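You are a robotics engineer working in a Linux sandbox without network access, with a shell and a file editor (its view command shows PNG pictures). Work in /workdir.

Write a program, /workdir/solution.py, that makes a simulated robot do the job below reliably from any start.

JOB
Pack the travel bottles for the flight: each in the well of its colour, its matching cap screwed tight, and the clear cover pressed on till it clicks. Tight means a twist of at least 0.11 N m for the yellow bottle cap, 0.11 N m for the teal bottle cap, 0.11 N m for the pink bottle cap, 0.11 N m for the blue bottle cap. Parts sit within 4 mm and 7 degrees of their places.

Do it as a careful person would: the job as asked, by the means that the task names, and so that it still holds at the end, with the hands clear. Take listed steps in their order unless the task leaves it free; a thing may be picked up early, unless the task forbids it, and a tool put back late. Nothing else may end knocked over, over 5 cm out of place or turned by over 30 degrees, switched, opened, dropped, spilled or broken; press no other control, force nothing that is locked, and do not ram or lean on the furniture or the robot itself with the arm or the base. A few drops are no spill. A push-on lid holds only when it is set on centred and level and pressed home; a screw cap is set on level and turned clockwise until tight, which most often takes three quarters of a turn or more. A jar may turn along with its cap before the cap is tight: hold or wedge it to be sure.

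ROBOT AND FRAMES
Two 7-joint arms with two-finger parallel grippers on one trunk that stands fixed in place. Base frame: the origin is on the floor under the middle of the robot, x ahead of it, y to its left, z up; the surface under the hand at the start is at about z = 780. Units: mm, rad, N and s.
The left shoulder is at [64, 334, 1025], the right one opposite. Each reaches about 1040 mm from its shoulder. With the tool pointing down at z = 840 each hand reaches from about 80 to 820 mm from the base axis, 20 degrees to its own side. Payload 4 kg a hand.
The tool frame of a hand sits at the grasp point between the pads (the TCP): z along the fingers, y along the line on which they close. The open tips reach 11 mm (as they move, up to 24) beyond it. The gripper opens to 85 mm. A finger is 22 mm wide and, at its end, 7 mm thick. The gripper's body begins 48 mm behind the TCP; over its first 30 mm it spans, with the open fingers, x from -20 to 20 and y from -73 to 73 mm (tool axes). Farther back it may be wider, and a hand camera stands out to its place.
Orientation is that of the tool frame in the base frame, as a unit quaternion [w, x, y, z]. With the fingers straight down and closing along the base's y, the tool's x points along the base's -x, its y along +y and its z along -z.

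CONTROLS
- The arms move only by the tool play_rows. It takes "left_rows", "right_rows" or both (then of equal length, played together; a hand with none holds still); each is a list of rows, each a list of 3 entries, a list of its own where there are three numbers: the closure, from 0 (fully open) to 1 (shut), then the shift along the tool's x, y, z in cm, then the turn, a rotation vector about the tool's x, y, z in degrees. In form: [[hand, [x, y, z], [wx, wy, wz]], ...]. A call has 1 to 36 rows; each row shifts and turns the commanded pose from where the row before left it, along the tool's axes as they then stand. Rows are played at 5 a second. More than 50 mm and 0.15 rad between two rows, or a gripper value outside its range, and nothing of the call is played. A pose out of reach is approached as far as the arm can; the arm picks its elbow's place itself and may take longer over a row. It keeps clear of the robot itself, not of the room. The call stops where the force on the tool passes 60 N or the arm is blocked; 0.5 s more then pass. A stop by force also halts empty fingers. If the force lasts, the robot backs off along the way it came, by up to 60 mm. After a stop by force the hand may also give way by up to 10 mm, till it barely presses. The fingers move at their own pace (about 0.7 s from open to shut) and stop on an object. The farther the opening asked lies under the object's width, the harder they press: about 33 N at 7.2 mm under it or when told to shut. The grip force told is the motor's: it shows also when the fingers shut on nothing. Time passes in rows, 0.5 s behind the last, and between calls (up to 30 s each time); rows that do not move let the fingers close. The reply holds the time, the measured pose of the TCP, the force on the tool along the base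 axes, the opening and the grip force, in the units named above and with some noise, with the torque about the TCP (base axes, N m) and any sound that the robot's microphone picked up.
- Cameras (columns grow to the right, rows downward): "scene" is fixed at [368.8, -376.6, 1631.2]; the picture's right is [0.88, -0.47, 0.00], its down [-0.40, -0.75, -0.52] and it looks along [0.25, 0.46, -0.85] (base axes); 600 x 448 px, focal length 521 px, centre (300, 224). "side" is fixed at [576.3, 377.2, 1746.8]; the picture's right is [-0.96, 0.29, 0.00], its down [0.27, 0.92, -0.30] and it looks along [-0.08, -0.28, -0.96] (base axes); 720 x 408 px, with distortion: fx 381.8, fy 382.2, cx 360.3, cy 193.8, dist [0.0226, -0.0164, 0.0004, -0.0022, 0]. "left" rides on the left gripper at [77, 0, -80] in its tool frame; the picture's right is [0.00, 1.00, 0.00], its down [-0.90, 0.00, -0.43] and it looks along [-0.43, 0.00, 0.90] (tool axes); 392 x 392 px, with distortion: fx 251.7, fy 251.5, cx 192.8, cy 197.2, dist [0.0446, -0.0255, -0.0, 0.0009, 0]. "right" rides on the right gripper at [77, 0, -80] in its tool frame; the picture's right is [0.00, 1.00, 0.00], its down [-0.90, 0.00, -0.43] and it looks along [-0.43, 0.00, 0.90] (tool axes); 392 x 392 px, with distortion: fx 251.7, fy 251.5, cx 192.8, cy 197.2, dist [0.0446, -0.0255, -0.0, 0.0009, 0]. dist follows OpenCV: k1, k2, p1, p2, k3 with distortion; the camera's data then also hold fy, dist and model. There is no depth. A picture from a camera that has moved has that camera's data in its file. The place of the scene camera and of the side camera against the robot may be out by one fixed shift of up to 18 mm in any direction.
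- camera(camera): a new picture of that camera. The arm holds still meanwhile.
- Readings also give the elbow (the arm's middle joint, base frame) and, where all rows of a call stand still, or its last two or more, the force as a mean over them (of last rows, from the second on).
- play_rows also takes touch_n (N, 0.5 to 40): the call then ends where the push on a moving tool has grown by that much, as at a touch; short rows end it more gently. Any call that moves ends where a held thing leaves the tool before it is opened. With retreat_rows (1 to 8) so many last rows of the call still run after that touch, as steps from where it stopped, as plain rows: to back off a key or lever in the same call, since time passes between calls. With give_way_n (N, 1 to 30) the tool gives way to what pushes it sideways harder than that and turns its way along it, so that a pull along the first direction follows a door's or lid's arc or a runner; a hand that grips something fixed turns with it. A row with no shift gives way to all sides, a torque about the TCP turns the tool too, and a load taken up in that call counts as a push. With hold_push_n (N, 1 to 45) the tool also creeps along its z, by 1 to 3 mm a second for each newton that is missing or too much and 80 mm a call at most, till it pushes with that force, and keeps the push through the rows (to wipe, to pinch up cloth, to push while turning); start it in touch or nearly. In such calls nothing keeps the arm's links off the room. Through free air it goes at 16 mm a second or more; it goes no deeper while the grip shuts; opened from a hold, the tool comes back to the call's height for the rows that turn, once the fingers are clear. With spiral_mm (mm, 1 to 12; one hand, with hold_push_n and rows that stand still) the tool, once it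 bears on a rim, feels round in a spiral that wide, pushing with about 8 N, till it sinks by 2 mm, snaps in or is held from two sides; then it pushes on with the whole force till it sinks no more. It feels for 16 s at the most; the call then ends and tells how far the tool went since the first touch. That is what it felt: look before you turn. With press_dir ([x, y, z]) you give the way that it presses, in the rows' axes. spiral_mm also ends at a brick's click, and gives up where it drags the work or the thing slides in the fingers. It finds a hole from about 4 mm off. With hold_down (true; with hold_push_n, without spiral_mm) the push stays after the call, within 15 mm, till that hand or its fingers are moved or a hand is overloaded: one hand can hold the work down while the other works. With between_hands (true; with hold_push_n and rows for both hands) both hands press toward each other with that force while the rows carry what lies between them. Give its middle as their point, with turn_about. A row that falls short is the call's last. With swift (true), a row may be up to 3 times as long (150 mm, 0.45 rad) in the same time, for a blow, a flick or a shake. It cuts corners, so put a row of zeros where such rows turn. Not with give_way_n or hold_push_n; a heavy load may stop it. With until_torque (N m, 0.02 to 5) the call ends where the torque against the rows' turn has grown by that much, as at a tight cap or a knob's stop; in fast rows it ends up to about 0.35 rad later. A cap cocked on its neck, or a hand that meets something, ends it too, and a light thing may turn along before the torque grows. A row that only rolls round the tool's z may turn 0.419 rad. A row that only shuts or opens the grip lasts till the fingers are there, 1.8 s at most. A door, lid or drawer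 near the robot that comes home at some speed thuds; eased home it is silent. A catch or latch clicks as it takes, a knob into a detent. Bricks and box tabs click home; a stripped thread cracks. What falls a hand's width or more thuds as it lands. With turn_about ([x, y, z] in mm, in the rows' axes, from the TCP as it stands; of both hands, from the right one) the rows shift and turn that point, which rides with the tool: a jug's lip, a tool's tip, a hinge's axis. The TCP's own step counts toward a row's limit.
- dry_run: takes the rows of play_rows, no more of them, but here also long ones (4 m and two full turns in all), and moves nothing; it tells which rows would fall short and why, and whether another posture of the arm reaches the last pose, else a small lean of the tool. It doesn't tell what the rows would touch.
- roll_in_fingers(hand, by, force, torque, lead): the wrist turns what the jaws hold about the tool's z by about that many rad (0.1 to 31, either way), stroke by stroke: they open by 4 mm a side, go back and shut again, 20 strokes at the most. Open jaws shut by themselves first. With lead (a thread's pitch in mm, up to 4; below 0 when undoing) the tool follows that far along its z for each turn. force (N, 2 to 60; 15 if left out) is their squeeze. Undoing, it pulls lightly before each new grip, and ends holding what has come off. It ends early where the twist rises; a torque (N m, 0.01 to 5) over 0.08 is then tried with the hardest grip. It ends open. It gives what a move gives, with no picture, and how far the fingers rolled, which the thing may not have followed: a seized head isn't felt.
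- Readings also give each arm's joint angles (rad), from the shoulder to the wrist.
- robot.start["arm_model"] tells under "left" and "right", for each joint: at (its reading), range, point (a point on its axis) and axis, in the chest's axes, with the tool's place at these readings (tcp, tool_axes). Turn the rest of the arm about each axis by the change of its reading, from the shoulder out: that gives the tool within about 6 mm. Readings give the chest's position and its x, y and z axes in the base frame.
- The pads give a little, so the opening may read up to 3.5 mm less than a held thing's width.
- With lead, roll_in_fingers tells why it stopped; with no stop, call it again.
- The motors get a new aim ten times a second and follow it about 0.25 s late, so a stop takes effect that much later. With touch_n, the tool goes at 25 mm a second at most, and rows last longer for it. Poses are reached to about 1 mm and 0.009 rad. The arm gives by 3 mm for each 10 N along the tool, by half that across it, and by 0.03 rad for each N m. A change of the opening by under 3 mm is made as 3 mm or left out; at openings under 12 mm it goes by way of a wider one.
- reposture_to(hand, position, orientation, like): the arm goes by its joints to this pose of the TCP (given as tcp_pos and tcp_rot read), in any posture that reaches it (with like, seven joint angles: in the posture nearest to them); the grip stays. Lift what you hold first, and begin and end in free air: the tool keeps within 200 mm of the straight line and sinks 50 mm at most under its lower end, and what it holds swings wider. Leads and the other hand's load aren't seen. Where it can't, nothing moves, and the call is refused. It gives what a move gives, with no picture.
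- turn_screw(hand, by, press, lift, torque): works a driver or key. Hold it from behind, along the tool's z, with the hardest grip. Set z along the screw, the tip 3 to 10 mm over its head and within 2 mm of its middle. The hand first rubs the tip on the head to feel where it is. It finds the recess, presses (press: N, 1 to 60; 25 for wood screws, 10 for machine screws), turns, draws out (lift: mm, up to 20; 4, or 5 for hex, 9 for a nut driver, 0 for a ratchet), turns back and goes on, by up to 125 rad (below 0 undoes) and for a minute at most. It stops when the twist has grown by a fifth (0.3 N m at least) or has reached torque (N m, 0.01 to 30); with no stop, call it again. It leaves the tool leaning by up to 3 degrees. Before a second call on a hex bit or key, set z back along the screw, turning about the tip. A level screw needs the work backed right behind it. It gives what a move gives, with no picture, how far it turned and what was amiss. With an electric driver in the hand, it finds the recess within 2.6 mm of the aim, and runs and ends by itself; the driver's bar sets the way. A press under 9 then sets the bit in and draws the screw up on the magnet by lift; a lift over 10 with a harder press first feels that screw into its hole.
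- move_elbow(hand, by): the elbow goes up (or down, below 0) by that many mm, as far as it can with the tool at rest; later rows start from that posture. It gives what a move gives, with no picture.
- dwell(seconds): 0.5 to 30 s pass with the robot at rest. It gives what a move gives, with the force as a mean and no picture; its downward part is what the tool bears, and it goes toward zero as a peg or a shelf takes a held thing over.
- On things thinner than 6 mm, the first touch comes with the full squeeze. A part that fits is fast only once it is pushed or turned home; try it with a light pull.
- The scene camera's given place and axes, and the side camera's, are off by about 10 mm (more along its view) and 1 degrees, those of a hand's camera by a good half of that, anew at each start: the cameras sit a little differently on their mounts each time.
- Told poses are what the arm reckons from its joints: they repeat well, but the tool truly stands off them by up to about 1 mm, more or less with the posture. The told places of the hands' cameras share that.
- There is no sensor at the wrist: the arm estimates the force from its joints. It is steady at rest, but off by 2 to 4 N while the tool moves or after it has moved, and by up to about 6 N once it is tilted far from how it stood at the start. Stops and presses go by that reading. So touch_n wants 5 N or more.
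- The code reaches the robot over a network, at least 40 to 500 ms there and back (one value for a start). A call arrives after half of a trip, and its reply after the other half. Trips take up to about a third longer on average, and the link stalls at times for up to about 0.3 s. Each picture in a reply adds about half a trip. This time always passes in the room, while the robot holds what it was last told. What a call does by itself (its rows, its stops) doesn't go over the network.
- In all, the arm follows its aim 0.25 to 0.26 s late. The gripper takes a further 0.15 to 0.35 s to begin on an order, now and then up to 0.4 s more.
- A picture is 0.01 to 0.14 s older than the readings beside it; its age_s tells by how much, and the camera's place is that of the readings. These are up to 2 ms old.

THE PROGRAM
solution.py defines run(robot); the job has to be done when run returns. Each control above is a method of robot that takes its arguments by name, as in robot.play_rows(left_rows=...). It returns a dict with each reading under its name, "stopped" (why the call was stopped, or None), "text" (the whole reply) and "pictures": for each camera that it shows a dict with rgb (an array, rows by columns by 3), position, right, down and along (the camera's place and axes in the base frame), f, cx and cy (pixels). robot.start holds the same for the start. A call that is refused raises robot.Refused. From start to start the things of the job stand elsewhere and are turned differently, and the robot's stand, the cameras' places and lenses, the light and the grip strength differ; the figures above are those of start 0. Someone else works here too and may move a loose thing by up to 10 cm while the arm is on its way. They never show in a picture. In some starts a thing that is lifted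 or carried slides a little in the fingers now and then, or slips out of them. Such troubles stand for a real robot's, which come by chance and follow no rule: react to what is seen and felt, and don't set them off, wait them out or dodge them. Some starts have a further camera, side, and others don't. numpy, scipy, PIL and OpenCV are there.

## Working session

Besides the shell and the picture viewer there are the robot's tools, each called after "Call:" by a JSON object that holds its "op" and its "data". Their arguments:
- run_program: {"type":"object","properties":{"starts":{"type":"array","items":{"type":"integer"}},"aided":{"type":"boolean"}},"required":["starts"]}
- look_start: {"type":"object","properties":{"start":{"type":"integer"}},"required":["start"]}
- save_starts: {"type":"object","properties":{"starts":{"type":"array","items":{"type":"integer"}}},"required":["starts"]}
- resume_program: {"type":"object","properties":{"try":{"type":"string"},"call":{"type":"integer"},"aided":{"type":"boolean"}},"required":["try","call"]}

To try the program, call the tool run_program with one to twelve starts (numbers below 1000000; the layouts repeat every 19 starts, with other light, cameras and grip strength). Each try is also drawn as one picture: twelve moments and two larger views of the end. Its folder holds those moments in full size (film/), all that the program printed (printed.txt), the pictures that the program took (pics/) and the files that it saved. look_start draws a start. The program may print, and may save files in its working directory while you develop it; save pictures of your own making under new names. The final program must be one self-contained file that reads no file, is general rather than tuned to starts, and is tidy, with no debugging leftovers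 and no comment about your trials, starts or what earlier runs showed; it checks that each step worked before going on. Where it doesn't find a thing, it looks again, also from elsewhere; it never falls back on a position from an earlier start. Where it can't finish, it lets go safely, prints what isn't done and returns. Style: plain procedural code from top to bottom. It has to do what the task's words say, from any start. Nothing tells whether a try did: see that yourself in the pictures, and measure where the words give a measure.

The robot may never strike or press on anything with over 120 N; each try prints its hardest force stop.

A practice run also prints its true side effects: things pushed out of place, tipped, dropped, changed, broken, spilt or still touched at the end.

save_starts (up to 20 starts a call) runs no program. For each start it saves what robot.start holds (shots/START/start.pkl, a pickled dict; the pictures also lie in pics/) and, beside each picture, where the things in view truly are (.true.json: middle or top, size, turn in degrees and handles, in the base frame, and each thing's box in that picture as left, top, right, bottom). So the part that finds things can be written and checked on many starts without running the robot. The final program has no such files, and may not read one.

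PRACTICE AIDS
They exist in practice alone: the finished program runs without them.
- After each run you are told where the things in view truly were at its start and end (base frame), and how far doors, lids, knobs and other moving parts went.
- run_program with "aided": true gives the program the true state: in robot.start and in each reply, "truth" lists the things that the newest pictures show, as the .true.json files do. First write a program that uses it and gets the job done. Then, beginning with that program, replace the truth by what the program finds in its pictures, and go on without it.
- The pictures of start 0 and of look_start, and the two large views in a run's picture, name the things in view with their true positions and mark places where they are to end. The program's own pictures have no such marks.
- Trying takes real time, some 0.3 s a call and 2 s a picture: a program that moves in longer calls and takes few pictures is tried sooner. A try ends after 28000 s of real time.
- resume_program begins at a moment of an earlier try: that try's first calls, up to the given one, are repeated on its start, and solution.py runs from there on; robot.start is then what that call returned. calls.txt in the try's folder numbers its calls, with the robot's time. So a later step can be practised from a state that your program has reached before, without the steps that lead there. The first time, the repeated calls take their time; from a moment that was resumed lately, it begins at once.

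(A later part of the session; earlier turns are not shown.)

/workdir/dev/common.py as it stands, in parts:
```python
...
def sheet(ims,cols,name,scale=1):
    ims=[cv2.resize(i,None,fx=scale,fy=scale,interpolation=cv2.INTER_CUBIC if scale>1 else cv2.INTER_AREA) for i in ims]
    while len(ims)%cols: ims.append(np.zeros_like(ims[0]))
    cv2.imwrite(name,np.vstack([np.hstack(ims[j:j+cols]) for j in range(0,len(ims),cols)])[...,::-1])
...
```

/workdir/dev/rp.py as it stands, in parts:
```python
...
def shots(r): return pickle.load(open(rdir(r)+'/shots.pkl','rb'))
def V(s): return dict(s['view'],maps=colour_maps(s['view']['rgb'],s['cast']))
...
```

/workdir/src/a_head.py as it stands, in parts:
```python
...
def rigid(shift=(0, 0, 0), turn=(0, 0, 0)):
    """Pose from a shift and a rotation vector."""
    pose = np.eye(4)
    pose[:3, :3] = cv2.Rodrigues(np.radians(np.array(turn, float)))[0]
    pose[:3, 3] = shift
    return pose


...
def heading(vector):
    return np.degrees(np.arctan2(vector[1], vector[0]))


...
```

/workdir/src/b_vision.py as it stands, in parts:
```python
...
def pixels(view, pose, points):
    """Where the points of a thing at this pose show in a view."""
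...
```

```bash
cd /workdir/src; cat d_task.py
```

```text
# ---------------------------------------------------------------- taking and putting

GRIP_WIDTH = {'bottle': 36, 'cap': 29, 'cover': 60}
SPINS = {'bottle': range(0, 360, 90), 'cap': range(0, 360, 15), 'cover': (90, 270)}
FITTING_LEANS = {'bottle': (0, 10, 20, 30), 'cap': (0, 10, 20), 'cover': (20, 30, 37, 44)}
SHIFTING_LEANS = (0, 15, -15, 30, -30, 45, -45, 70, -70, 90, -90, 110, -110, 135, -135)
STRAIGHT_RUN = {'bottle': 40, 'cap': 30, 'cover': 110}  # over a goal, to be reached without leaning


def grasp(kind, spin, lean):
    """The tool's pose in the frame of the thing that it grips."""
    height, depth = {'bottle': (14, 10), 'cap': (4 if abs(lean) < 90 else 0, 14), 'cover': (54, 9)}[kind]
    return tool_pose((0, 0, height), spin, lean) @ rigid((0, 0, -depth - 3 * (abs(lean) in (45, 135))))


def effort(job, hand, pose, name, gap):
    """How awkward a tool pose is, the fingers this much wider than the thing; infinite if barred."""
    across, above = -SIDES[hand] * pose[1, 3], raised(pose, STRAIGHT_RUN[kind_of(name)])
    if abs(pose[2, 1]) > .5 or pose[2, 2] > -.55 or across > 290:
        return np.inf
    if not (in_reach(job, hand, pose) and in_reach(job, hand, above)):
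        return np.inf
    arm = wrist(job, hand, pose)
    least_bend, most_bend = wrist_bend(job, hand, pose), wrist_bend(job, hand, raised(pose, 110))
    twist = abs(coordinates(job, hand, pose)[3] - heading(arm))
    balls = hand_balls(GRIP_WIDTH[kind_of(name)] + gap)
    room = min(clearance(job, pose, balls, name), underside(pose, balls[balls[:, 3] > 10]) - job.level)
    from_other_arm = norm(wrist(job, next(other for other in SIDES if other != hand), pose)[:2])
    if twist > 135 or least_bend < 10 or most_bend > 112 or room < -3 or from_other_arm < 320:
        return np.inf
    failures = sum(used == hand and norm((pose - tried) * (50, 50, 50, 1)) < 25 for used, tried in job.tried[name])
    excesses = (3 * (15 - room), (30 - least_bend) / 2, (most_bend - 95) / 2, 25 * (failures - 1),
                (norm(arm) - 690) / 4, (400 - norm(arm)) / 8, (across - 120) / 10)
    return twist / 10 + 100 * abs(pose[2, 1]) + np.maximum(excesses, 0).sum()


def plan(job, name, start, goals, leans):
    """The easiest (hand, grasp to take it by, goal, grasp as it is at the goal), or None."""
    kind, options = kind_of(name), []
    rolls = [rigid(turn=(roll, 0, 0)) for roll in ((0, 14, -14) if kind == 'bottle' else (0,))]
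    for hand, lean in product(SIDES, leans):
        grasps = [grasp(kind, spin, lean) for spin in SPINS[kind]]
        rolled = [one @ roll for one in grasps for roll in rolls]
        taking = [effort(job, hand, start @ one, name, 20) for one in rolled]
        for goal in goals if min(taking) < np.inf else []:
            putting = [effort(job, hand, goal @ one, name, 9) for one in grasps]
            cost = min(taking) + min(putting) + abs(lean) / 4 + norm((goal - start)[:3, 3]) / 30
            options.append((cost, hand, rolled[np.argmin(taking)], goal, grasps[np.argmin(putting)]))
    best = min(options, key=lambda option: option[0], default=[np.inf])
    return best[1:] if best[0] < np.inf else None


def free_spots(job, name):
    """Plain, empty places that both hands reach, those nearest to the thing's home first."""
    patch = np.array([(x, y, 0) for x, y in product(range(-40, 41, 4), repeat=2) if np.hypot(x, y) <= 40])
    room = max(SIZE[kind_of(name)]) / 2 + 35
    found = []
    for x, y in product(range(380, 601, 20), range(-180, 181, 30)):
        if clearance(job, rigid((x, y, job.level + 10)), np.zeros((1, 4)), name) > room:
            for view in (mounted(job, view) for view in job.overview):
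                at = pixels(view, rigid((x, y, job.level)), patch)[None]
                if not sample(view['hidden'], at).any() and norm(sample(view['maps']['tint'], at)[0].std(0)) < .06:
                    found.append((x, y))
                    break
    return sorted(found, key=lambda spot: norm(home(job, name)[:2, 3] - spot))


def plan_shift(job, name):
    """A plan that leaves a thing upright on a free spot, or else lying so that it can be stood up."""
    _, width, height = SIZE[kind_of(name)]
    places = free_spots(job, name)
    places = places[:3] + places[3::max(1, len(places) // 5)]
    along = heading(job.things['caddy'][:3, 0])
    upright = [posed((*at, job.level + height / 2), along + turn) for at in places for turn in (0, 30, -30)]
    standing_up = plan(job, name, job.things[name], upright, SHIFTING_LEANS)
    if standing_up:
        return standing_up
    tipped = rigid(turn=(90, 0, 0) if name == 'cover' else (0, 90, 0))
    lying = [posed((*at, job.level + width / 2), along + turn) @ tipped for at in places for turn in (0, 180)]
    lying = [pose for pose in lying if plan(job, name, pose, upright[::4], (45, -45))]
    return plan(job, name, job.things[name], lying, SHIFTING_LEANS)


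def holds(job, kind):
    return abs(job.readings[job.hand + '_opening'] + 1 - GRIP_WIDTH[kind]) < 4


def grip(job, name):
    move(job, width=GRIP_WIDTH[kind_of(name)] - 14, rest=2)
    if not holds(job, kind_of(name)):
        raise Trouble(f'the fingers did not get the {name}')


def reach_in(job, pose):
    move(job, pose @ rigid((0, 0, -50)), pose, touch_n=10)
    if norm((tool(job) - pose)[:3, 3]) > 5:
        raise Trouble('the hand met something on its way down')


def take(job, name, hand, taking, putting):
    """Grip a thing, after a last look at it from just above."""
    kind = kind_of(name)
    use(job, hand)
    travel(job, job.things[name] @ taking @ rigid((0, 0, -65)), GRIP_WIDTH[kind] + 22)
    view = look(job)
    pose = max((slid(view, name, raised(job.things[name], z), 8) for z in (0, -6)), key=lambda result: result[0])[1]
    job.things[name] = followed(view, name, pose, 2, (10, 10, 2, .5, .5, .5 if kind == 'cap' else 4))
    reach_in(job, job.things[name] @ taking)
    grip(job, name)
    job.load, job.grip = name, inv(putting)


def carry(job, goal):
    """Bring the load to a goal, or over what is there; see how it sits in the fingers by then."""
    name, pose = job.load, goal @ inv(job.grip)
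    move(job, raised(tool(job), 20), step=12)
    travel(job, raised(pose, max(0, clear_height(job, pose) - pose[2, 3])))
    if not holds(job, kind_of(name)):
        raise Trouble(f'the {name} slipped out of the fingers')
    view = look(job)
    measure_grip(job, view)
    return behind(view, {name: tool(job) @ job.grip})


def measure_grip(job, view):
    """Fit the load's pose in the tool frame: it may have slid down between the pads."""
    pads = posed(tool(job)[:3, 3], heading(tool(job)[:3, 0]))
    name = 'held bottle' if kind_of(job.load) == 'bottle' else job.load
    fits = [refined([view], name, raised(tool(job) @ job.grip, -slide), (.5, 1, 4, .1, .1, .2), pads, 5)
            for slide in (0, 5)]
    job.grip = inv(tool(job)) @ max(fits, key=lambda result: result[0])[1]


def lower(job, goal, below=6):
    """Lower the load till it rests at the goal or this far below. Where it catches, feel to the sides."""
    pose = goal @ inv(job.grip)
    move(job, *route(job, pose)[:-1], rest=1)
    for attempt, (x, y) in enumerate([(0, 0), (-2, 0), (2, 0), (0, 2), (0, -2), (0, 0)]):
        if attempt:
            move(job, raised(tool(job), 6), rigid((x, y, tool(job)[2, 3] + 6 - pose[2, 3])) @ pose, rest=1)
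        if not move(job, rigid((x, y, -below - 4)) @ pose, touch_n=6)['stopped']:
            raise Trouble(f'the {job.load} found nothing to rest on')
        job.things[job.load] = tool(job) @ job.grip
        if tool(job)[2, 3] < pose[2, 3] + 6:
            return
    raise Trouble(f'the {job.load} does not go down to its place')


def release(job, kind):
    """Open the fingers a little and draw them back."""
    job.load = None
    move(job, width=GRIP_WIDTH[kind] + 9, rest=2)
    move(job, tool(job) @ rigid((0, 0, -55)), step=20, rest=1)


def set_down(job, goal):
    """Stand the load on a free spot, be that on the board or on the table beside it."""
    carry(job, raised(goal, 20))
    lower(job, goal, BOARD_THICKNESS + 6)
    release(job, kind_of(job.load))


def draw_clear(job, name):
    """Pinch a hemmed-in cap any way round, or a lying bottle by either end, and slide it into the open."""
    kind, thing = kind_of(name), job.things[name]
    pinches, turns = ([(42, -8), (-33, 14)], 2) if kind == 'bottle' else ([(0, 16)], 24)
    yaws = heading(thing[:3, 2]) + np.arange(turns) * 360 / turns
    options = [(hand, tool_pose(apply(thing, (0, 0, z)), yaw, lean) @ rigid((0, 0, -14)), name, gap)
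               for hand, (z, gap), yaw, lean in product(SIDES, pinches, yaws, (0, 20, -20, 40))]
    hand, pose, _, gap = min(options, key=lambda option: effort(job, *option))
    if kind == 'cover' or effort(job, hand, pose, name, gap) == np.inf:
        raise Trouble(f'no hand can take the {name} as it lies')
    job.tried[name].append((hand, pose))
    use(job, hand)
    travel(job, pose @ rigid((0, 0, -65)), GRIP_WIDTH[kind] + gap)
    reach_in(job, pose)
    move(job, width=12, rest=2)
    shifts = [rigid(45 * posed((0, 0, 0), yaw)[:3, 0]) for yaw in range(0, 360, 30)]
    away = max(shifts, key=lambda shift: clearance(job, shift @ thing, np.zeros((1, 4)), name))
    move(job, away @ raised(tool(job), 2), step=10)
    job.things[name] = away @ thing
    release(job, kind)


def fetch(job, name):
    """Take a thing so that it can be put home. If it first has to be shifted, do only that."""
    askew = kind_of(name) == 'cap' and 45 < abs(tilt(job.things[name]) - 90) < 80
    if askew:
        job.things[name] = posed(job.things[name][:3, 3], 0, 180 * (tilt(job.things[name]) > 90))
    direct = not askew and plan(job, name, job.things[name], [home(job, name)], FITTING_LEANS[kind_of(name)])
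    chosen = direct or plan_shift(job, name)
    if not chosen:
        draw_clear(job, name)
        return False
    hand, taking, goal, putting = chosen
    job.tried[name] += [(hand, job.things[name] @ taking), (hand, goal @ putting)]
    take(job, name, hand, taking, putting)
    if not direct:
        set_down(job, goal)
    return bool(direct)


def get_clear(job):
    """After trouble: put down what the hand still holds, and draw it back."""
    name = job.load
    if name:
        job.things[name] = tool(job) @ job.grip
    if name and holds(job, kind_of(name)):
        move(job, raised(tool(job), 20), step=10)
    if name and holds(job, kind_of(name)):
        rest = job.level + SIZE[kind_of(name)][2] / 2
        goals = [posed((*at, rest), heading(job.things[name][:3, 0])) for at in free_spots(job, name)]
        goals = [goal for goal in goals if effort(job, job.hand, goal @ inv(job.grip), name, 9) < np.inf]
        for goal in goals[:1]:
            with suppress(Trouble):
                travel(job, raised(goal, 30) @ inv(job.grip))
        if not move(job, raised(tool(job), job.level - tool(job)[2, 3]), touch_n=6)['stopped']:
            raise Trouble(f'the {name} could not be put down')
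        job.things[name] = tool(job) @ job.grip
    job.load = None
    move(job, width=min(max(job.width[job.hand], job.readings[job.hand + '_opening'] + 10), FULLY_OPEN), rest=2)
    if tool(job)[2, 3] < job.level + 150:
        with suppress(Trouble):
            move(job, tool(job) @ rigid((0, 0, -55)), step=20)


# ---------------------------------------------------------------- the steps of the job

THREAD_PITCH = 3
TIGHT = .3          # N m to stop at: well over the 0.11 asked for and over the reading's noise
THREAD_END = 720    # the turn from where a cap is laid on to where it bottoms
STROKE = 128
BEARING = 10        # how far the aim is sunk while turning, so that the caddy does not turn along
ON_THE_LEVEL = (10, 10, .3, .1, .1, 3)  # how a thing may have moved that still stands where it stood


def track_caddy(job, view):
    job.things['caddy'] = followed(view, 'caddy', job.things['caddy'], 12, ON_THE_LEVEL, job.inside)


def bring_up(job, back, up):
    """Carry the load to the near side of the caddy, this far short of its seat; the view from there."""
    across = job.things['caddy'][:3, 1]
    return carry(job, rigid((0, 0, up) - back * np.sign(across[0]) * across) @ home(job, job.load))


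def seat_bottle(job, name):
    """Stand a bottle in its well."""
    find(job, name)
    if not is_home(job, name):
        if not fetch(job, name):
            return False
        track_caddy(job, bring_up(job, 76, 40))
        lower(job, home(job, name))
        release(job, 'bottle')
        job.things[name] = followed(look(job), name, home(job, name), 6, ON_THE_LEVEL)
        if not is_home(job, name):
            raise Trouble(f'the {name} does not stand in its well')
    job.inside.append(name)
    return True


def neck_of(job, view, name):
    """Where the view shows that a cap has to go: on the mouth of its bottle."""
    bottle = home(job, colour_of(name) + ' bottle')
    return followed(view, 'mouth', bottle, 6, (3, 3, .01, .01, .01, .01)) @ inv(bottle) @ home(job, name)


def seat_cap(job, name):
    """Lay a cap level on the neck of its bottle."""
    find(job, name)
    if not is_home(job, name):
        if not fetch(job, name):
            return False
        lower(job, neck_of(job, bring_up(job, 72, 28), name))
        release(job, 'cap')
        job.turned[name] = 0
    return True


def turn_cap(job, name, axis, by, pace):
    """Turn the gripped cap clockwise, bearing down on it; whether its torque stopped the wrist."""
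    start = tool(job)
    arc = [axis @ posed((0, 0, -THREAD_PITCH * angle / 360), -angle) @ inv(axis) @ start
           for angle in np.linspace(0, by, int(by / pace) + 2)]
    bearing_down = [pressed(job, pose, BEARING) for pose in arc]
    stopped = move(job, *bearing_down, arc[-1], until_torque=TIGHT)['stopped']
    job.turned[name] += heading(start[:3, 0]) - heading(tool(job)[:3, 0])
    return bool(stopped)


def stroke(job, name, axis):
    """One stroke of the wrist, slow toward the thread's end; whether the cap is tight.

    The arm's own friction can set off the torque stop too. So a stop counts only if it comes
    again at once, and short of the thread's end only if it keeps coming.
    """
    end, stops = job.turned[name] + STROKE, 0
    while stops or job.turned[name] < end - 8:
        before, free = job.turned[name], THREAD_END - 15 - job.turned[name]
        by, pace = (min(end - before, free), 4) if free > 4 and not stops else (24, .75)
        stopped = turn_cap(job, name, axis, by, pace)
        stops = stopped * (1 + stops * (job.turned[name] - before < 4))
        if stops >= (2 if job.turned[name] > THREAD_END else 6):
            return True
    return False


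def screw_cap(job, name):
    """Screw a cap down on its bottle till it is tight."""
    def axis():
        return raised(rigid(home(job, name)[:3, 3]), -THREAD_PITCH * min(job.turned[name], THREAD_END) / 360)

    use(job, min(SIDES, key=lambda hand: norm(shoulder(job, hand) - axis()[:3, 3])))
    first = heading(axis()[:3, 3] - shoulder(job, job.hand)) + STROKE / 2
    lean = next((lean for lean in range(0, 30, 3) if in_reach(job, job.hand, axis() @ grasp('cap', first, lean))), 30)
    travel(job, raised(axis(), 45) @ grasp('cap', 0, lean), GRIP_WIDTH['cap'] + 14)
    view = look(job)
    track_caddy(job, behind(view, {name: axis()}))
    job.things[name] = followed(view, name, axis(), 6, ON_THE_LEVEL)
    if not is_home(job, name):
        raise Trouble(f'the {name} does not lie on its bottle')
    move(job, raised(axis(), 25) @ grasp('cap', first, lean))
    tight = False
    while not tight:
        if job.turned[name] > THREAD_END + 400:
            job.turned[name] = 0
            raise Trouble(f'the {name} turns without getting tight')
        move(job, axis() @ grasp('cap', first, lean))
        grip(job, name)
        tight = stroke(job, name, axis())
        move(job, width=GRIP_WIDTH['cap'] + 9, rest=2)
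    release(job, 'cap')
    job.things[name] = followed(look(job), name, axis(), 4, ON_THE_LEVEL)
    job.inside.append(name)
    return True


def close_bottle(job, name):
    return seat_cap(job, name) and screw_cap(job, name)


def press_cover(job, name):
    """Set the cover on the caddy and press, harder each time, till it clicks."""
    find(job, name)
    lies_on = is_home(job, name)
    if not fetch(job, name):
        return False
    if not lies_on:
        track_caddy(job, bring_up(job, 125, 16))
        job.readings['heard'] = ''
        lower(job, raised(home(job, name), 2))
    job.load = None
    for depth in 22, 32, 42, 52:
        move(job, pressed(job, tool(job), depth), tool(job), step=4)
        if 'snap' in job.readings['heard']:
            release(job, 'cover')
            job.inside.append(name)
            return True
    raise Trouble('the cover did not click')


def nearest_first(job, names):
    return sorted(names, key=lambda name: norm((job.things.get(name, rigid()) - job.things['caddy'])[:2, 3]))


def recover(job, subject):
    """After trouble: get clear and see where the caddy is, unless the cover has come to veil it."""
    get_clear(job)
    if subject == 'cover':
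        find(job, 'cover')
    if subject != 'cover' or norm((job.things['cover'] - job.things['caddy'])[:2, 3]) > 100:
        find(job, 'caddy')
    job.in_doubt = False


def persist(job, step, subjects):
    """Repeat a step till it is done for all subjects; one that keeps failing waits for the others."""
    pending, attempts = list(subjects), defaultdict(int)
    last = Trouble('a thing could not be brought within reach')
    while pending:
        subject = min(pending, key=lambda one: attempts[one] // 5)
        attempts[subject] += 1
        if attempts[subject] > 15:
            raise last
        try:
            if job.in_doubt:
                recover(job, subject)
            if step(job, subject):
                pending.remove(subject)
        except Trouble as trouble:
            last, job.in_doubt = trouble, True


def run(robot):
    job = SimpleNamespace(
        robot=robot,
        readings=dict(robot.start, heard=''),
        hand=None,                                  # the working hand
        load=None,                                  # the thing that it carries
        grip=None,                                  # the load's pose in the tool frame
        width=dict.fromkeys(SIDES, FULLY_OPEN),     # the opening last asked of each gripper
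        mount=dict.fromkeys(SIDES, np.eye(4)),      # how each hand's camera sits off its told place
        cast={},                                    # the colour cast of each hand's camera
        level=TABLE_HEIGHT + BOARD_THICKNESS,       # the height of the board under the caddy
        overview=[],                                # the views of the last survey
        aside=0,                                    # how far the next survey's viewpoints are shifted
        things={},                                  # the last known pose of each thing
        inside=[],                                  # the parts that are packed
        turned=defaultdict(float),                  # how far each cap is screwed down
        tried=defaultdict(list),                    # the tool poses that were tried for each thing
        in_doubt=False)                             # whether the last step ended in trouble
    bottles, caps = [colour + ' bottle' for colour in WELLS], [colour + ' cap' for colour in WELLS]
    parts = bottles + caps + ['cover']
    try:
        for hand in SIDES:
            job.hand = hand
            reposture(job)
        survey(job)
        job.in_doubt = not search_overview(job, 'caddy')
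        persist(job, calibrate, SIDES)
        for name in parts:
            search_overview(job, name)
        persist(job, seat_bottle, nearest_first(job, bottles))
        persist(job, close_bottle, caps)
        persist(job, press_cover, ['cover'])
    except Trouble as trouble:
        print(f'Stopped: {trouble}. Not done:', ', '.join(name for name in parts if name not in job.inside))
    with suppress(Trouble):
        get_clear(job)
        travel(job, parking(job), FULLY_OPEN)
```

```bash
cd /workdir/dev; cat lg; cat mp.py; cat tr.py; cat rp.py; ./lg 32_81 520 610
```

```text
#!/bin/bash
# lg RUN_START from to [all]
d=$(printf "/workdir/runs/%03d_start%s" ${1%_*} ${1#*_})
awk -v a=$2 -v b=$3 '$1>=a && $1<=b' $d/log.txt | grep -v -E " srv |picture" | { if [ -z "$4" ]; then grep -v "   \. " ; else cat; fi; } | sed -E 's/^ *([0-9]+) +[0-9.]+ +/\1 /; s/ +/ /g; s/\[ /[/g; s/array//g; s/stopped in row/STOP/; s/ \((left|right).*//' | { if [ "$4" = q ]; then cat; else sed 's/ q \[[^]]*\]//'; fi; } | cut -c1-170
from rp import *
ims=[]
for a in sys.argv[1:]:
    r,c=a.split(':'); raw=c.endswith('r'); s=[s for s in shots(r) if s['call']<=int(c.rstrip('r'))][-1]; v=V(s); im=big(v,1,not raw)
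    if not raw:
        for n,p in s['things'].items():
            if n==s['load']: p=s['tool']@s['grip']
            if n not in s['inside'] and (v['from_base']@p)[2,3]>30: over(v,n,p,1,im)
    cv2.putText(im,a,(5,20),0,.6,(255,255,255),2); ims.append(im)
sheet(ims,min(len(ims),4),'/workdir/dev/o.png')
from rp import *
S=shots(sys.argv[1]); last={}
for k,s in enumerate(S):
    for n in sys.argv[2:]:
        t=s['truth'].get(n)
        if t and (t['centre'],t['yaw'],t['tilt'])!=last.get(n): last[n]=(t['centre'],t['yaw'],t['tilt']); print(k,s['call'],s['by'][-1],n,*last[n])
import sys,time,pickle,glob,os
from common import sheet
for f in ('a_head','b_vision','c_motion','d_task'): exec(open(f'/workdir/src/{f}.py').read())
np.set_printoptions(precision=1,suppress=True,linewidth=220)
def rdir(r):
    g=glob.glob(f'/workdir/runs/{r}') or glob.glob('/workdir/runs/%03d_start%s'%(int(r.split('_')[0]),r.split('_')[1])); return g[0]
def shots(r): return pickle.load(open(rdir(r)+'/shots.pkl','rb'))
def V(s): return dict(s['view'],maps=colour_maps(s['view']['rgb'],s['cast']))
def big(v,s=2,hid=True):
    im=cv2.resize(v['rgb'],None,fx=s,fy=s,interpolation=cv2.INTER_CUBIC)
    if hid:
        c,_=cv2.findContours(cv2.resize(v['hidden'],None,fx=s,fy=s,interpolation=0),cv2.RETR_LIST,cv2.CHAIN_APPROX_NONE); cv2.drawContours(im,c,-1,(0,255,0),1)
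    return im
def over(v,name,T,s=2,im=None,col=(255,0,0)):
    if im is None: im=big(v,s)
    for on,at,out,vis in traces(v,T,outlines_of(name)+creases_of(name)):
        for u in at[vis]: cv2.circle(im,tuple(((u+.5)*s-.5).round().astype(int).tolist()),0 if s<3 else 1,col,-1)
    return im
def J(s):
    h=s['view']['hand']; T=s['tool']
    return SimpleNamespace(load=s['load'],grip=s['grip'],hand=h,things=dict(s['things']),inside=list(s['inside']),level=s['level'],readings={h+'_tcp_pos':T[:3,3],h+'_tcp_rot':np.roll(Rotation.from_matrix(T[:3,:3]).as_quat(),1),'chest position':[0,0,1025]})
if __name__=='__main__':
    S=shots(sys.argv[1]); ims=[]; sc=2 if len(sys.argv)<6 else 1
    for k in sys.argv[2:]:
        raw=k.endswith('r'); s=S[int(k.rstrip('r'))]; v=V(s); im=big(v,sc,not raw)
        if not raw:
            for n,p in s['things'].items():
                if n==s['load']: p=s['tool']@s['grip']
                if (v['from_base']@p)[2,3]>30: over(v,n,p,sc,im)
        cv2.putText(im,k,(5,20),0,.6,(255,255,255),2); ims.append(im)
    sheet(ims,min(len(ims),3 if sc==2 else 4),'/workdir/dev/o.png')
520 follow pink cap 0.83 [-0.5 0.3 0.7] [499. 99.1 795.8] tilt 0.1 yaw 0.0 ERR [1. 2.1 0.8] T23 y62.0
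526 grip pink cap shift [-0.1 0.1 3.9] turn [-0. 0. 0.] 0.38 [420.4 29.3 814.3] tilt 0.1 yaw -60.2 ERR [1.4 1.3 -0.7] T17 y58.0
528 lowered pink cap [0.1 0.1 -5.3] 
530 STEP pink cap
534 see pink cap 0.89 [421.4 31.3 789.1] tilt 0.1 yaw -60.9 ERR [-0.6 0.3 -0.9] T0 y61.0
534 plan pink cap 1 0.1s ('right', ([421.4, 31.3, 807.1, 44.1, -0. , 0.1]), ([644.3, -187.8, 903.1, -0.2, 0. , -0.1]))
538 follow pink cap 0.89 [1.5 1.6 1.9] [419.7 29.9 785. ] tilt 0.0 yaw -60.9 ERR [-2.3 -1.1 -5. ] T0 y61.0
544 grip pink cap shift [-0.4 0.2 -1.6] turn [-0. -0. -0.] 0.53 [571.8 -188.1 913.6] tilt 0.2 yaw -90.3 ERR [-2.2 -0.1 -2.4] T0 y17.0
544 follow mouth 1.00 [0.3 1.2 0. ] [644.6 -186.7 840.6] tilt 0.1 yaw -90.2
544 neck [0.3 1.2 0. ] 1.00 [644.6 -186.7 840.6] tilt 0.1 yaw -90.2 ERR [-0.4 0.3 -1.4] T0 y-1.0
546 lowered pink cap [-0.7 -0.2 -0.8] 
552 follow caddy 0.47 [0.3 0.5 -0. ] [644.7 -159.5 803.6] tilt 0.0 yaw -90.2 ERR [-0.3 0.5 -1.4] T0 y-90.0
552 TROUBLE the pink cap does not show where it should
557 see caddy 0.54 [644.9 -159.6 803.5] tilt 0.0 yaw -90.2 ERR [-0.1 0.4 -1.5] T0 y-90.0
557 STEP pink cap
560 see pink cap 0.36 [631.7 -202.5 795.6] tilt 90.0 yaw -141.5 ERR [-14.3 -15.5 -90.4] T0 y17.0
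598 TROUBLE the pink cap is not to be seen
```

```bash
cd /workdir/dev; python mp.py 32_81:552r 32_81:552 32_81:560r 32_81:544r; ./lg 32_81 60 200 | head -60
```

```text
68 mount right [0.5 0.3 19.4] [-0.3 -0.1 0.6] [645.3 -159.9 804.1] tilt 0.0 yaw -90.1 ERR [0.3 0.1 -0.9] T0 y-90.0
68 STEP blue bottle
71 see blue bottle 0.94 [704.8 -370. 835.2] tilt 0.2 yaw 89.8 ERR [-0.2 0. 1.2] T0 y-90.0
71 plan blue bottle 1 0.0s ('right', ([704.8, -370. , 859.2, -0.2, -0.2, 0.1]), ([645.2, -243.9, 865.1, -0.1, 0. , -0. ]))
75 follow blue bottle 1.00 [0.1 -0.1 -0.7] [704.9 -370.1 834.5] tilt 0.2 yaw 89.8 ERR [-0.1 -0.1 0.5] T0 y-90.0
81 grip blue bottle shift [-1.5 0.3 1.8] turn [0. -0.1 -0. ] 0.84 [567.5 -244.6 878.9] tilt 0.2 yaw -89.9 ERR [-1.5 0.4 -1.1] T0 y-90.0
81 follow caddy 0.80 [-0.4 -0.1 -0.3] [644.9 -160. 803.8] tilt 0.1 yaw -90.1 ERR [-0.1 -0. -1.2] T0 y-90.0
83 lowered blue bottle [-0.1 -0.6 0.8] 
86 follow blue bottle 0.74 [0.5 -0.9 0.2] [645.2 -245. 840.9] tilt 0.1 yaw -90.4 ERR [-0.8 0. -1.1] T0 y-90.0
86 STEP teal bottle
90 see teal bottle 0.84 [439.4 -384.5 797.8] tilt 90.0 yaw -97.1 ERR [0.4 0.5 -0.2] T90 y-161.0
90 plan teal bottle 1 0.0s None
90 plan teal bottle 27 0.1s ('right', ([417.4, -392. , 807. , 18.9, -45. , 14. ]), ([400. , -170.8, 856.3, 89.9, 45. , -0. ]))
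94 follow teal bottle 0.94 [-0.2 -0.3 0. ] [439.2 -384.9 797.8] tilt 90.0 yaw -57.0 ERR [0.2 0.1 -0.2] T90 y-161.0
95 TROUBLE the hand met something on its way down
101 see caddy 0.74 [645.2 -160. 803.8] tilt 0.1 yaw -90.1 ERR [0.2 0. -1.2] T0 y-90.0
101 STEP teal bottle
104 see teal bottle 0.84 [439.3 -384.3 796.9] tilt 90.0 yaw -98.5 ERR [0.3 0.7 -1.1] T90 y-161.0
104 plan teal bottle 1 0.0s None
104 plan teal bottle 27 0.1s ('right', ([417.3, -391.7, 806.1, 18.8, -45. , 14. ]), ([400. , -170.8, 856.3, 89.9, 45. , -0. ]))
107 REPOSTURE [1.3 -1. 2. 2.5 0.6 0.2 0.7]
111 follow teal bottle 0.95 [-0.6 -0.4 0.7] [438.7 -384.7 797.6] tilt 90.0 yaw 68.3 ERR [-0.3 0.3 -0.4] T90 y-161.0
117 grip teal bottle shift [2.1 0.1 2.8] turn [-0. -0. 0.1] 0.27 [399.2 -181.6 850.7] tilt 0.3 yaw -90.4 ERR [0.2 0.4 -0.3] T0 y90.0
119 lowered teal bottle [0.5 0.3 -8.2] 
121 STEP teal bottle
125 see teal bottle 0.95 [399.7 -179.9 824.8] tilt 0.1 yaw -89.6 ERR [-0.3 0.1 -0.2] T0 y90.0
125 plan teal bottle 1 0.1s ('right', ([399.7, -179.9, 848.8, 0.4, -0.1, 0.1]), ([645.3, -132. , 864.8, -0.1, 0. , 0.1]))
129 follow teal bottle 0.98 [2.4 -0.1 5. ] [399.2 -180. 823.7] tilt 0.4 yaw -89.7 ERR [-0.8 0. -1.3] T0 y90.0
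135 grip teal bottle shift [0. 0.1 0.7] turn [0. 0. 0.] 0.87 [569.6 -131.1 879.2] tilt 0.1 yaw -89.9 ERR [-1.4 -0.1 -1.8] T0 y90.0
135 follow caddy 0.92 [-0.5 -0.3 -0.2] [644.8 -160.3 803.6] tilt 0.1 yaw -90.1 ERR [-0.2 -0.3 -1.4] T0 y-90.0
137 lowered teal bottle [0.5 -0.3 0.4] 
140 follow teal bottle 0.66 [-0.6 -0.3 0.2] [644.2 -132.6 840.8] tilt 0.1 yaw -90.3 ERR [-1.8 -0.6 -1.2] T0 y90.0
140 STEP pink bottle
144 see pink bottle 0.66 [594.9 -460.1 836.3] tilt 0.2 yaw 0.3 ERR [-0.1 -0.1 2.3] T0 y-90.0
144 see pink bottle 0.51 [600.4 -461.7 839.3] tilt 19.9 yaw -178.7 ERR [5.4 -1.7 5.3] T0 y-90.0
144 plan pink bottle 1 0.0s ('right', ([594.9, -460.2, 860.3, 0.3, -0.1, 0.2]), ([644.8, -188.3, 864.5, 89.9, -0. , 0. ]))
148 follow pink bottle 0.89 [0.2 -0.2 -1.7] [595.1 -460.3 834.6] tilt 0.1 yaw -0.3 ERR [0.1 -0.3 0.6] T0 y-90.0
154 grip pink bottle shift [-0.2 -0.5 3.2] turn [0. -0. -0.] -0.13 [568.3 -188.2 876.4] tilt 0.3 yaw -90.3 ERR [0.3 -0.2 -1.6] T0 y0.0
154 follow caddy 0.63 [1.1 0.2 0.1] [645.9 -160. 803.6] tilt 0.1 yaw -90.6 ERR [0.9 -0. -1.4] T0 y-90.0
156 lowered pink bottle [-0.4 0.5 -0.4] 
159 follow pink bottle 0.69 [-0.7 -3.8 0.1] [644.9 -191.8 840.7] tilt 0.1 yaw -90.5 ERR [-0.1 -4.8 -1.3] T0 y0.0
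159 STEP yellow bottle
186 TROUBLE the yellow bottle is not to be seen
192 see caddy 0.65 [645.2 -159.6 804.1] tilt 0.0 yaw -90.1 ERR [0.2 0.4 -0.9] T0 y-90.0
192 STEP yellow bottle
```

View /workdir/dev/o.png

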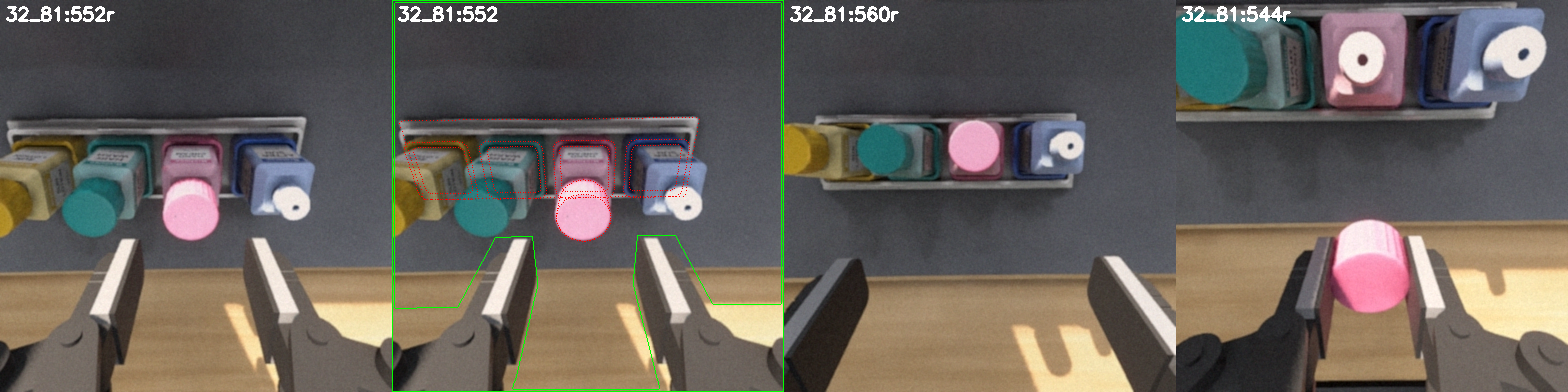

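```bash
cd /workdir/dev; cat > u1.py <<'E'
from rp import *
S=shots('32_81')
ims=[]
for c,pts in ((552,[(190,215),(190,185),(190,160)]),(560,[(192,147)]),(544,[(195,275),(195,235),(160,30)])):
    s=[s for s in S if s['call']<=c][-1]; v=V(s)
    for x,y in pts:
        t=v['maps']['tint'][y,x]; print(c,(x,y),v['rgb'][y-2:y+3,x-2:x+3].mean((0,1)),round(float(heading(t))),round(float(norm(t)),2),v['maps']['pink cap'][y,x], s['cast']*100)
    ims+=[v['rgb'],np.uint8(np.dstack([v['maps']['pink cap']]*3)*255)]
for s in S:
    if 159<=s['call']<=215 or s['call']<30:
        t=s['truth'].get('yellow bottle'); v=V(s)
        if t is None: continue
        p=pixels(v,rigid(t['centre']),np.zeros(3))
        if (p>0).all() and (p<392).all():
            print(s['call'],p,t['centre'],t['tilt']); im=v['rgb'].copy(); cv2.circle(im,tuple(p.astype(int).tolist()),45,(255,0,0)); cv2.putText(im,str(s['call']),(5,20),0,.6,(255,255,255),2); ims.append(im)
sheet(ims[:12],4,'o.png')
E
python u1.py; ./lg 32_81 192 260
```

```text
552 (190, 215) [244.  181.2 209.4] -12 0.19 0.10186567 [1.7 4.3]
552 (190, 185) [244.6 219.7 229.4] -33 0.06 0.0 [1.7 4.3]
552 (190, 160) [158.3 125.2 144.5] -20 0.17 0.0 [1.7 4.3]
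560 (192, 147) [237.3 172.4 200.9] -10 0.2 0.18232457 [1.7 4.3]
544 (195, 275) [253.1 143.4 176.8] 3 0.37 0.98126316 [1.7 4.3]
544 (195, 235) [251.5 232.4 237. ] -39 0.05 0.0 [1.7 4.3]
544 (160, 30) [172.  132.8 151.6] -15 0.16 0.0 [1.7 4.3]
13 [265.1 181.6] [436.0, -454.0, 798.0] 90
16 [271.6 304.1] [436.0, -454.0, 798.0] 90
159 [ 37.9 379.9] [452.0, -454.0, 798.0] 90
169 [228.9 205.9] [452.0, -454.0, 798.0] 90
172 [239.6 330.3] [452.0, -454.0, 798.0] 90
201 [268.5 167. ] [452.0, -454.0, 798.0] 90
204 [278.1 296.2] [452.0, -454.0, 798.0] 90
192 see caddy 0.65 [645.2 -159.6 804.1] tilt 0.0 yaw -90.1 ERR [0.2 0.4 -0.9] T0 y-90.0
192 STEP yellow bottle
218 TROUBLE the yellow bottle is not to be seen
224 see caddy 0.67 [644.9 -159.9 803.9] tilt 0.0 yaw -90.0 ERR [-0.1 0.1 -1.1] T0 y-90.0
224 STEP yellow bottle
250 TROUBLE the yellow bottle is not to be seen
256 see caddy 0.69 [645.2 -160.1 803.9] tilt 0.0 yaw -90.0 ERR [0.2 -0.1 -1.1] T0 y-90.0
256 STEP yellow bottle
```

View /workdir/dev/o.png

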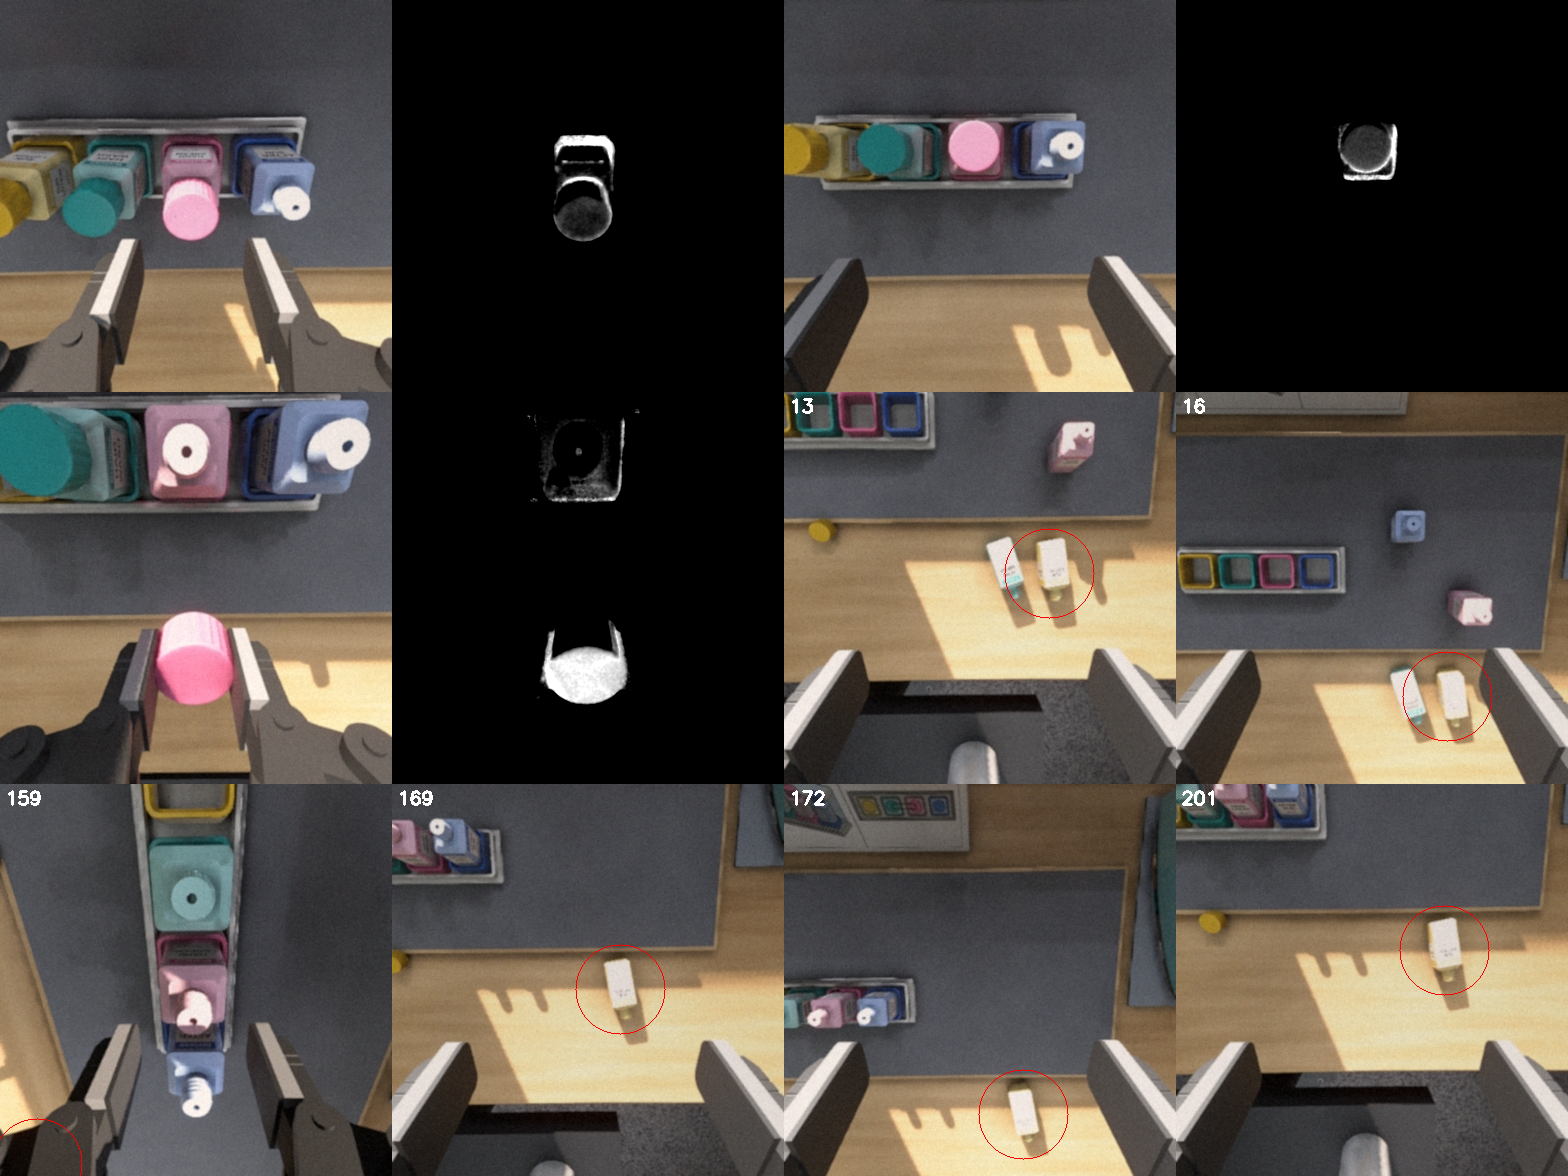

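```bash
cd /workdir; ls shots | wc -l; ls runs | wc -l; ls runs | sed 's/.*start//' | sort -un | tr '\n' ' '; du -sh runs; ls dev; cd dev; head -30 k3.py k4.py k5.py; cat s1.py
```

```text
39
111
0 3 5 8 9 12 13 15 20 26 31 37 41 62 81 157 200 201 202 203 204 205 206 207 208 209 210 211 212 213 214 215 216 217 218 219 221 222 307 308 309 310 311 312 313 316 317 318 319 320 327 331 337 339 345 346 351 356 358 365 380 381 382 390 391 397 398 15G	runs
a.png
a.txt
b.png
b.txt
c.png
c1.py
c2.py
cal.pkl
carry.pkl
common.py
ds.py
e1.py
e10.py
e11.py
e12.py
e13.py
e14.py
e15.py
e16.py
e2.py
e3.py
e4.py
e5.py
e6.py
e7.py
e8.py
e9.py
ev.py
g1.py
g2.py
g3.py
g4.py
g5.py
k1.py
k2.py
k3.py
k4.py
k5.py
lg
lib0.py
lib1.py
lib2.py
mp.py
o.png
p1.py
p2.py
r.pkl
r1.py
rp.py
s1.py
sheet0.png
sheet1.png
sheet2.png
t1.py
t2.py
t3.py
t4.py
t5.py
tr.py
turns.py
u1.py
v0.py
==> k3.py <==
from rp import *
from multiprocessing import Pool
def go(d):
    r=d.split('/')[-1]; out=[]; seen=defaultdict(int); log=open(d+'/log.txt').read().split('\n')
    steps=[(int(l.split()[0]),l.split('STEP ')[1]) for l in log if 'STEP' in l]; cad={int(l.split()[0]) for l in log if 'see caddy' in l}
    for s in shots(r):
        if 'sighted' not in s['by'] or s['call'] in cad: continue
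        n=[x for c,x in steps if c<s['call']][-1]
        if n not in s['truth'] or n=='cover': continue
        t=s['truth'][n]; v=V(s); px=pixels(v,np.eye(4),np.array(t['centre']))
        if not(40<px[0]<350 and 40<px[1]<230) or t['centre'][2]<700: continue
        z,T=t['centre'][2],t['tilt']
        odd=(not(T<6 and z<846 or abs(T-90)<12 and z<810)) if kind_of(n)=='bottle' else (z>810 and not(T<3 and abs(z-886)<2))
        key=(n,round(z/4),T//5) if odd else kind_of(n); seen[key]+=1
        if seen[key]>(1 if odd else 5): continue
        j=J(s); seats=[c+' bottle' for c in WELLS] if kind_of(n)=='bottle' else [n]
        a,p=best_pose(v,n,[(home(j,x),6) for x in seats]+guesses(v,n,s['level'])); b,q=best_pose(v,n,tumbled(v,n,s['level']),spread=ANYHOW)
        f=lambda p:'-' if p is None else f"{(p[:3,3]-t['centre']).round().astype(int)} T{tilt(p):.0f}"
        out.append((odd,a,b,f"{r[1:3]}_{r[9:]}:{s['call']} {n[0]}{kind_of(n)[0]} z{z:.0f} T{T} | {a:.2f} {f(p)} | {b:.2f} {f(q)}"))
    return out
with Pool(2) as P: R=sum(P.map(go,sorted(glob.glob('../runs/02[4678]_*'))),[])
import re
for odd,a,b,s in R:
    if odd or b>a+.05: print('ODD' if odd else 'std',re.sub(' +',' ',s))
x=np.array([(a,b-a) for odd,a,b,s in R if not odd]); print(len(x),np.percentile(x*100,[0,2,10,50,90,98,100],axis=0).T)

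==> k4.py <==
from rp import *
from multiprocessing import Pool
C="26_215:194t 26_217:107t 27_310:214p 28_327:91t 28_327:192b 28_337:91t 28_337:198b 28_337:302p 28_337:372p 28_337:427y 28_339:259p 28_339:348y 28_346:155b 28_346:259p 28_346:290p 28_356:280p 28_356:538p".split()
def go(a):
    r,c=a[:-1].split(':'); n=[x for x in WELLS if x[0]==a[-1]][0]+' bottle'; s=[s for s in shots(r) if s['call']==int(c)][0]; t=s['truth'][n]
    st=max(int(f.split('state')[-1][:-4]) for f in glob.glob(rdir(r)+'/state*.pkl') if int(f.split('state')[-1][:-4])<=int(c))
    j=SimpleNamespace(**pickle.load(open(rdir(r)+f'/state{st}.pkl','rb'))); j.tried=defaultdict(list)
    j.overview=[dict(v,maps=colour_maps(v['rgb'],j.cast[v['hand']])) for v in j.overview]; v=V(s); t0=time.process_time()
    ok=locate(j,v,n,guesses(v,n,j.level)); p=j.things[n]; t0=time.process_time()-t0
    d=plan(j,n,p,[home(j,n)],FITTING_LEANS['bottle']); c=d or plan_shift(j,n)
    return f"{a} {t0:.0f}s {ok} {(p[:3,3]-t['centre']).round()} T{tilt(p):.0f}/{t['tilt']} "+('NONE' if not c else f"{'direct' if d else 'T%d'%tilt(c[2])} {coordinates(j,c[0],p@c[1])[3:].round()}")
with Pool(2) as P: print(*P.map(go,C),sep='\n')

==> k5.py <==
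from rp import *
from multiprocessing import Pool
C="31_358:280c 31_358:283c 31_358:287c 31_358:296c 31_365:237c 31_365:240c 31_337:302c 31_337:264c 31_337:243c 31_337:291c".split()
def go(a):
    r,c=a[:-1].split(':'); n='cover'; s=[s for s in shots(r) if s['call']==int(c)][0]; t=s['truth'][n]
    st=max(int(f.split('state')[-1][:-4]) for f in glob.glob(rdir(r)+'/state*.pkl') if int(f.split('state')[-1][:-4])<=int(c))
    j=SimpleNamespace(**pickle.load(open(rdir(r)+f'/state{st}.pkl','rb'))); j.tried=defaultdict(list)
    j.overview=[dict(v,maps=colour_maps(v['rgb'],j.cast[v['hand']])) for v in j.overview]; v=V(s); t0=time.process_time()
    ok=locate(j,v,n,guesses(v,n,j.level)); p=j.things[n]; t0=time.process_time()-t0
    d=plan(j,n,p,[home(j,n)],FITTING_LEANS['cover']); c=d or plan_shift(j,n)
    return f"{a} {t0:.0f}s {ok} {(p[:3,3]-t['centre']).round()} T{tilt(p):.0f}/{t['tilt']} "+('NONE' if not c else f"{'direct' if d else 'T%d'%tilt(c[2])} {coordinates(j,c[0],p@c[1])[3:].round()}")
with Pool(2) as P: print(*P.map(go,C),sep='\n')
import re,glob,sys,numpy as np
np.set_printoptions(precision=1,suppress=True,linewidth=200)
def vec(s): return [np.array(x.split(),float) for x in re.findall(r'\[([^\]]*)\]',s)]
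def yawerr(s):
    m=re.search(r'yaw (\S+) ERR.* y(\S+)',s); return (float(m[1])-float(m[2])+45)%90-45
kind=sys.argv[1]; R=[]
for d in sorted(sum([glob.glob(f'../runs/0{r}_*') for r in sys.argv[2:]],[])):
    L=[l for l in open(d+'/log.txt') if '   . ' not in l and 'picture' not in l]
    for k,l in enumerate(L):
        if re.search(f'grip .*{kind} shift',l) and 'follow caddy' in L[k+1]:
            low=[x for x in L[k+1:k+6] if 'lowered' in x or 'TROUBLE' in x]; low=low[0] if low else ''
            t=L[k+3] if kind=='cap' else L[k+1]
            if 'ERR' not in t: continue
            g,c=vec(l),vec(t); r=np.r_[g[-1],c[-1],c[0][:2],(c[-1]-g[-1])[:2],yawerr(L[k+1])]
            R.append(r)
            if kind=='cover' or 'FELT' in low or 'TROU' in low: print(d[-12:],'load',r[:3],'goal',r[3:6],'moved',r[6:8],'rel',r[8:10],'yaw %.1f %.1f'%(yawerr(l),r[10]),'FELT'*('FELT' in low or 'TROU' in low))
R=np.array(R); print(len(R),R.mean(0),R.std(0),abs(R).max(0),sep='\n')
```

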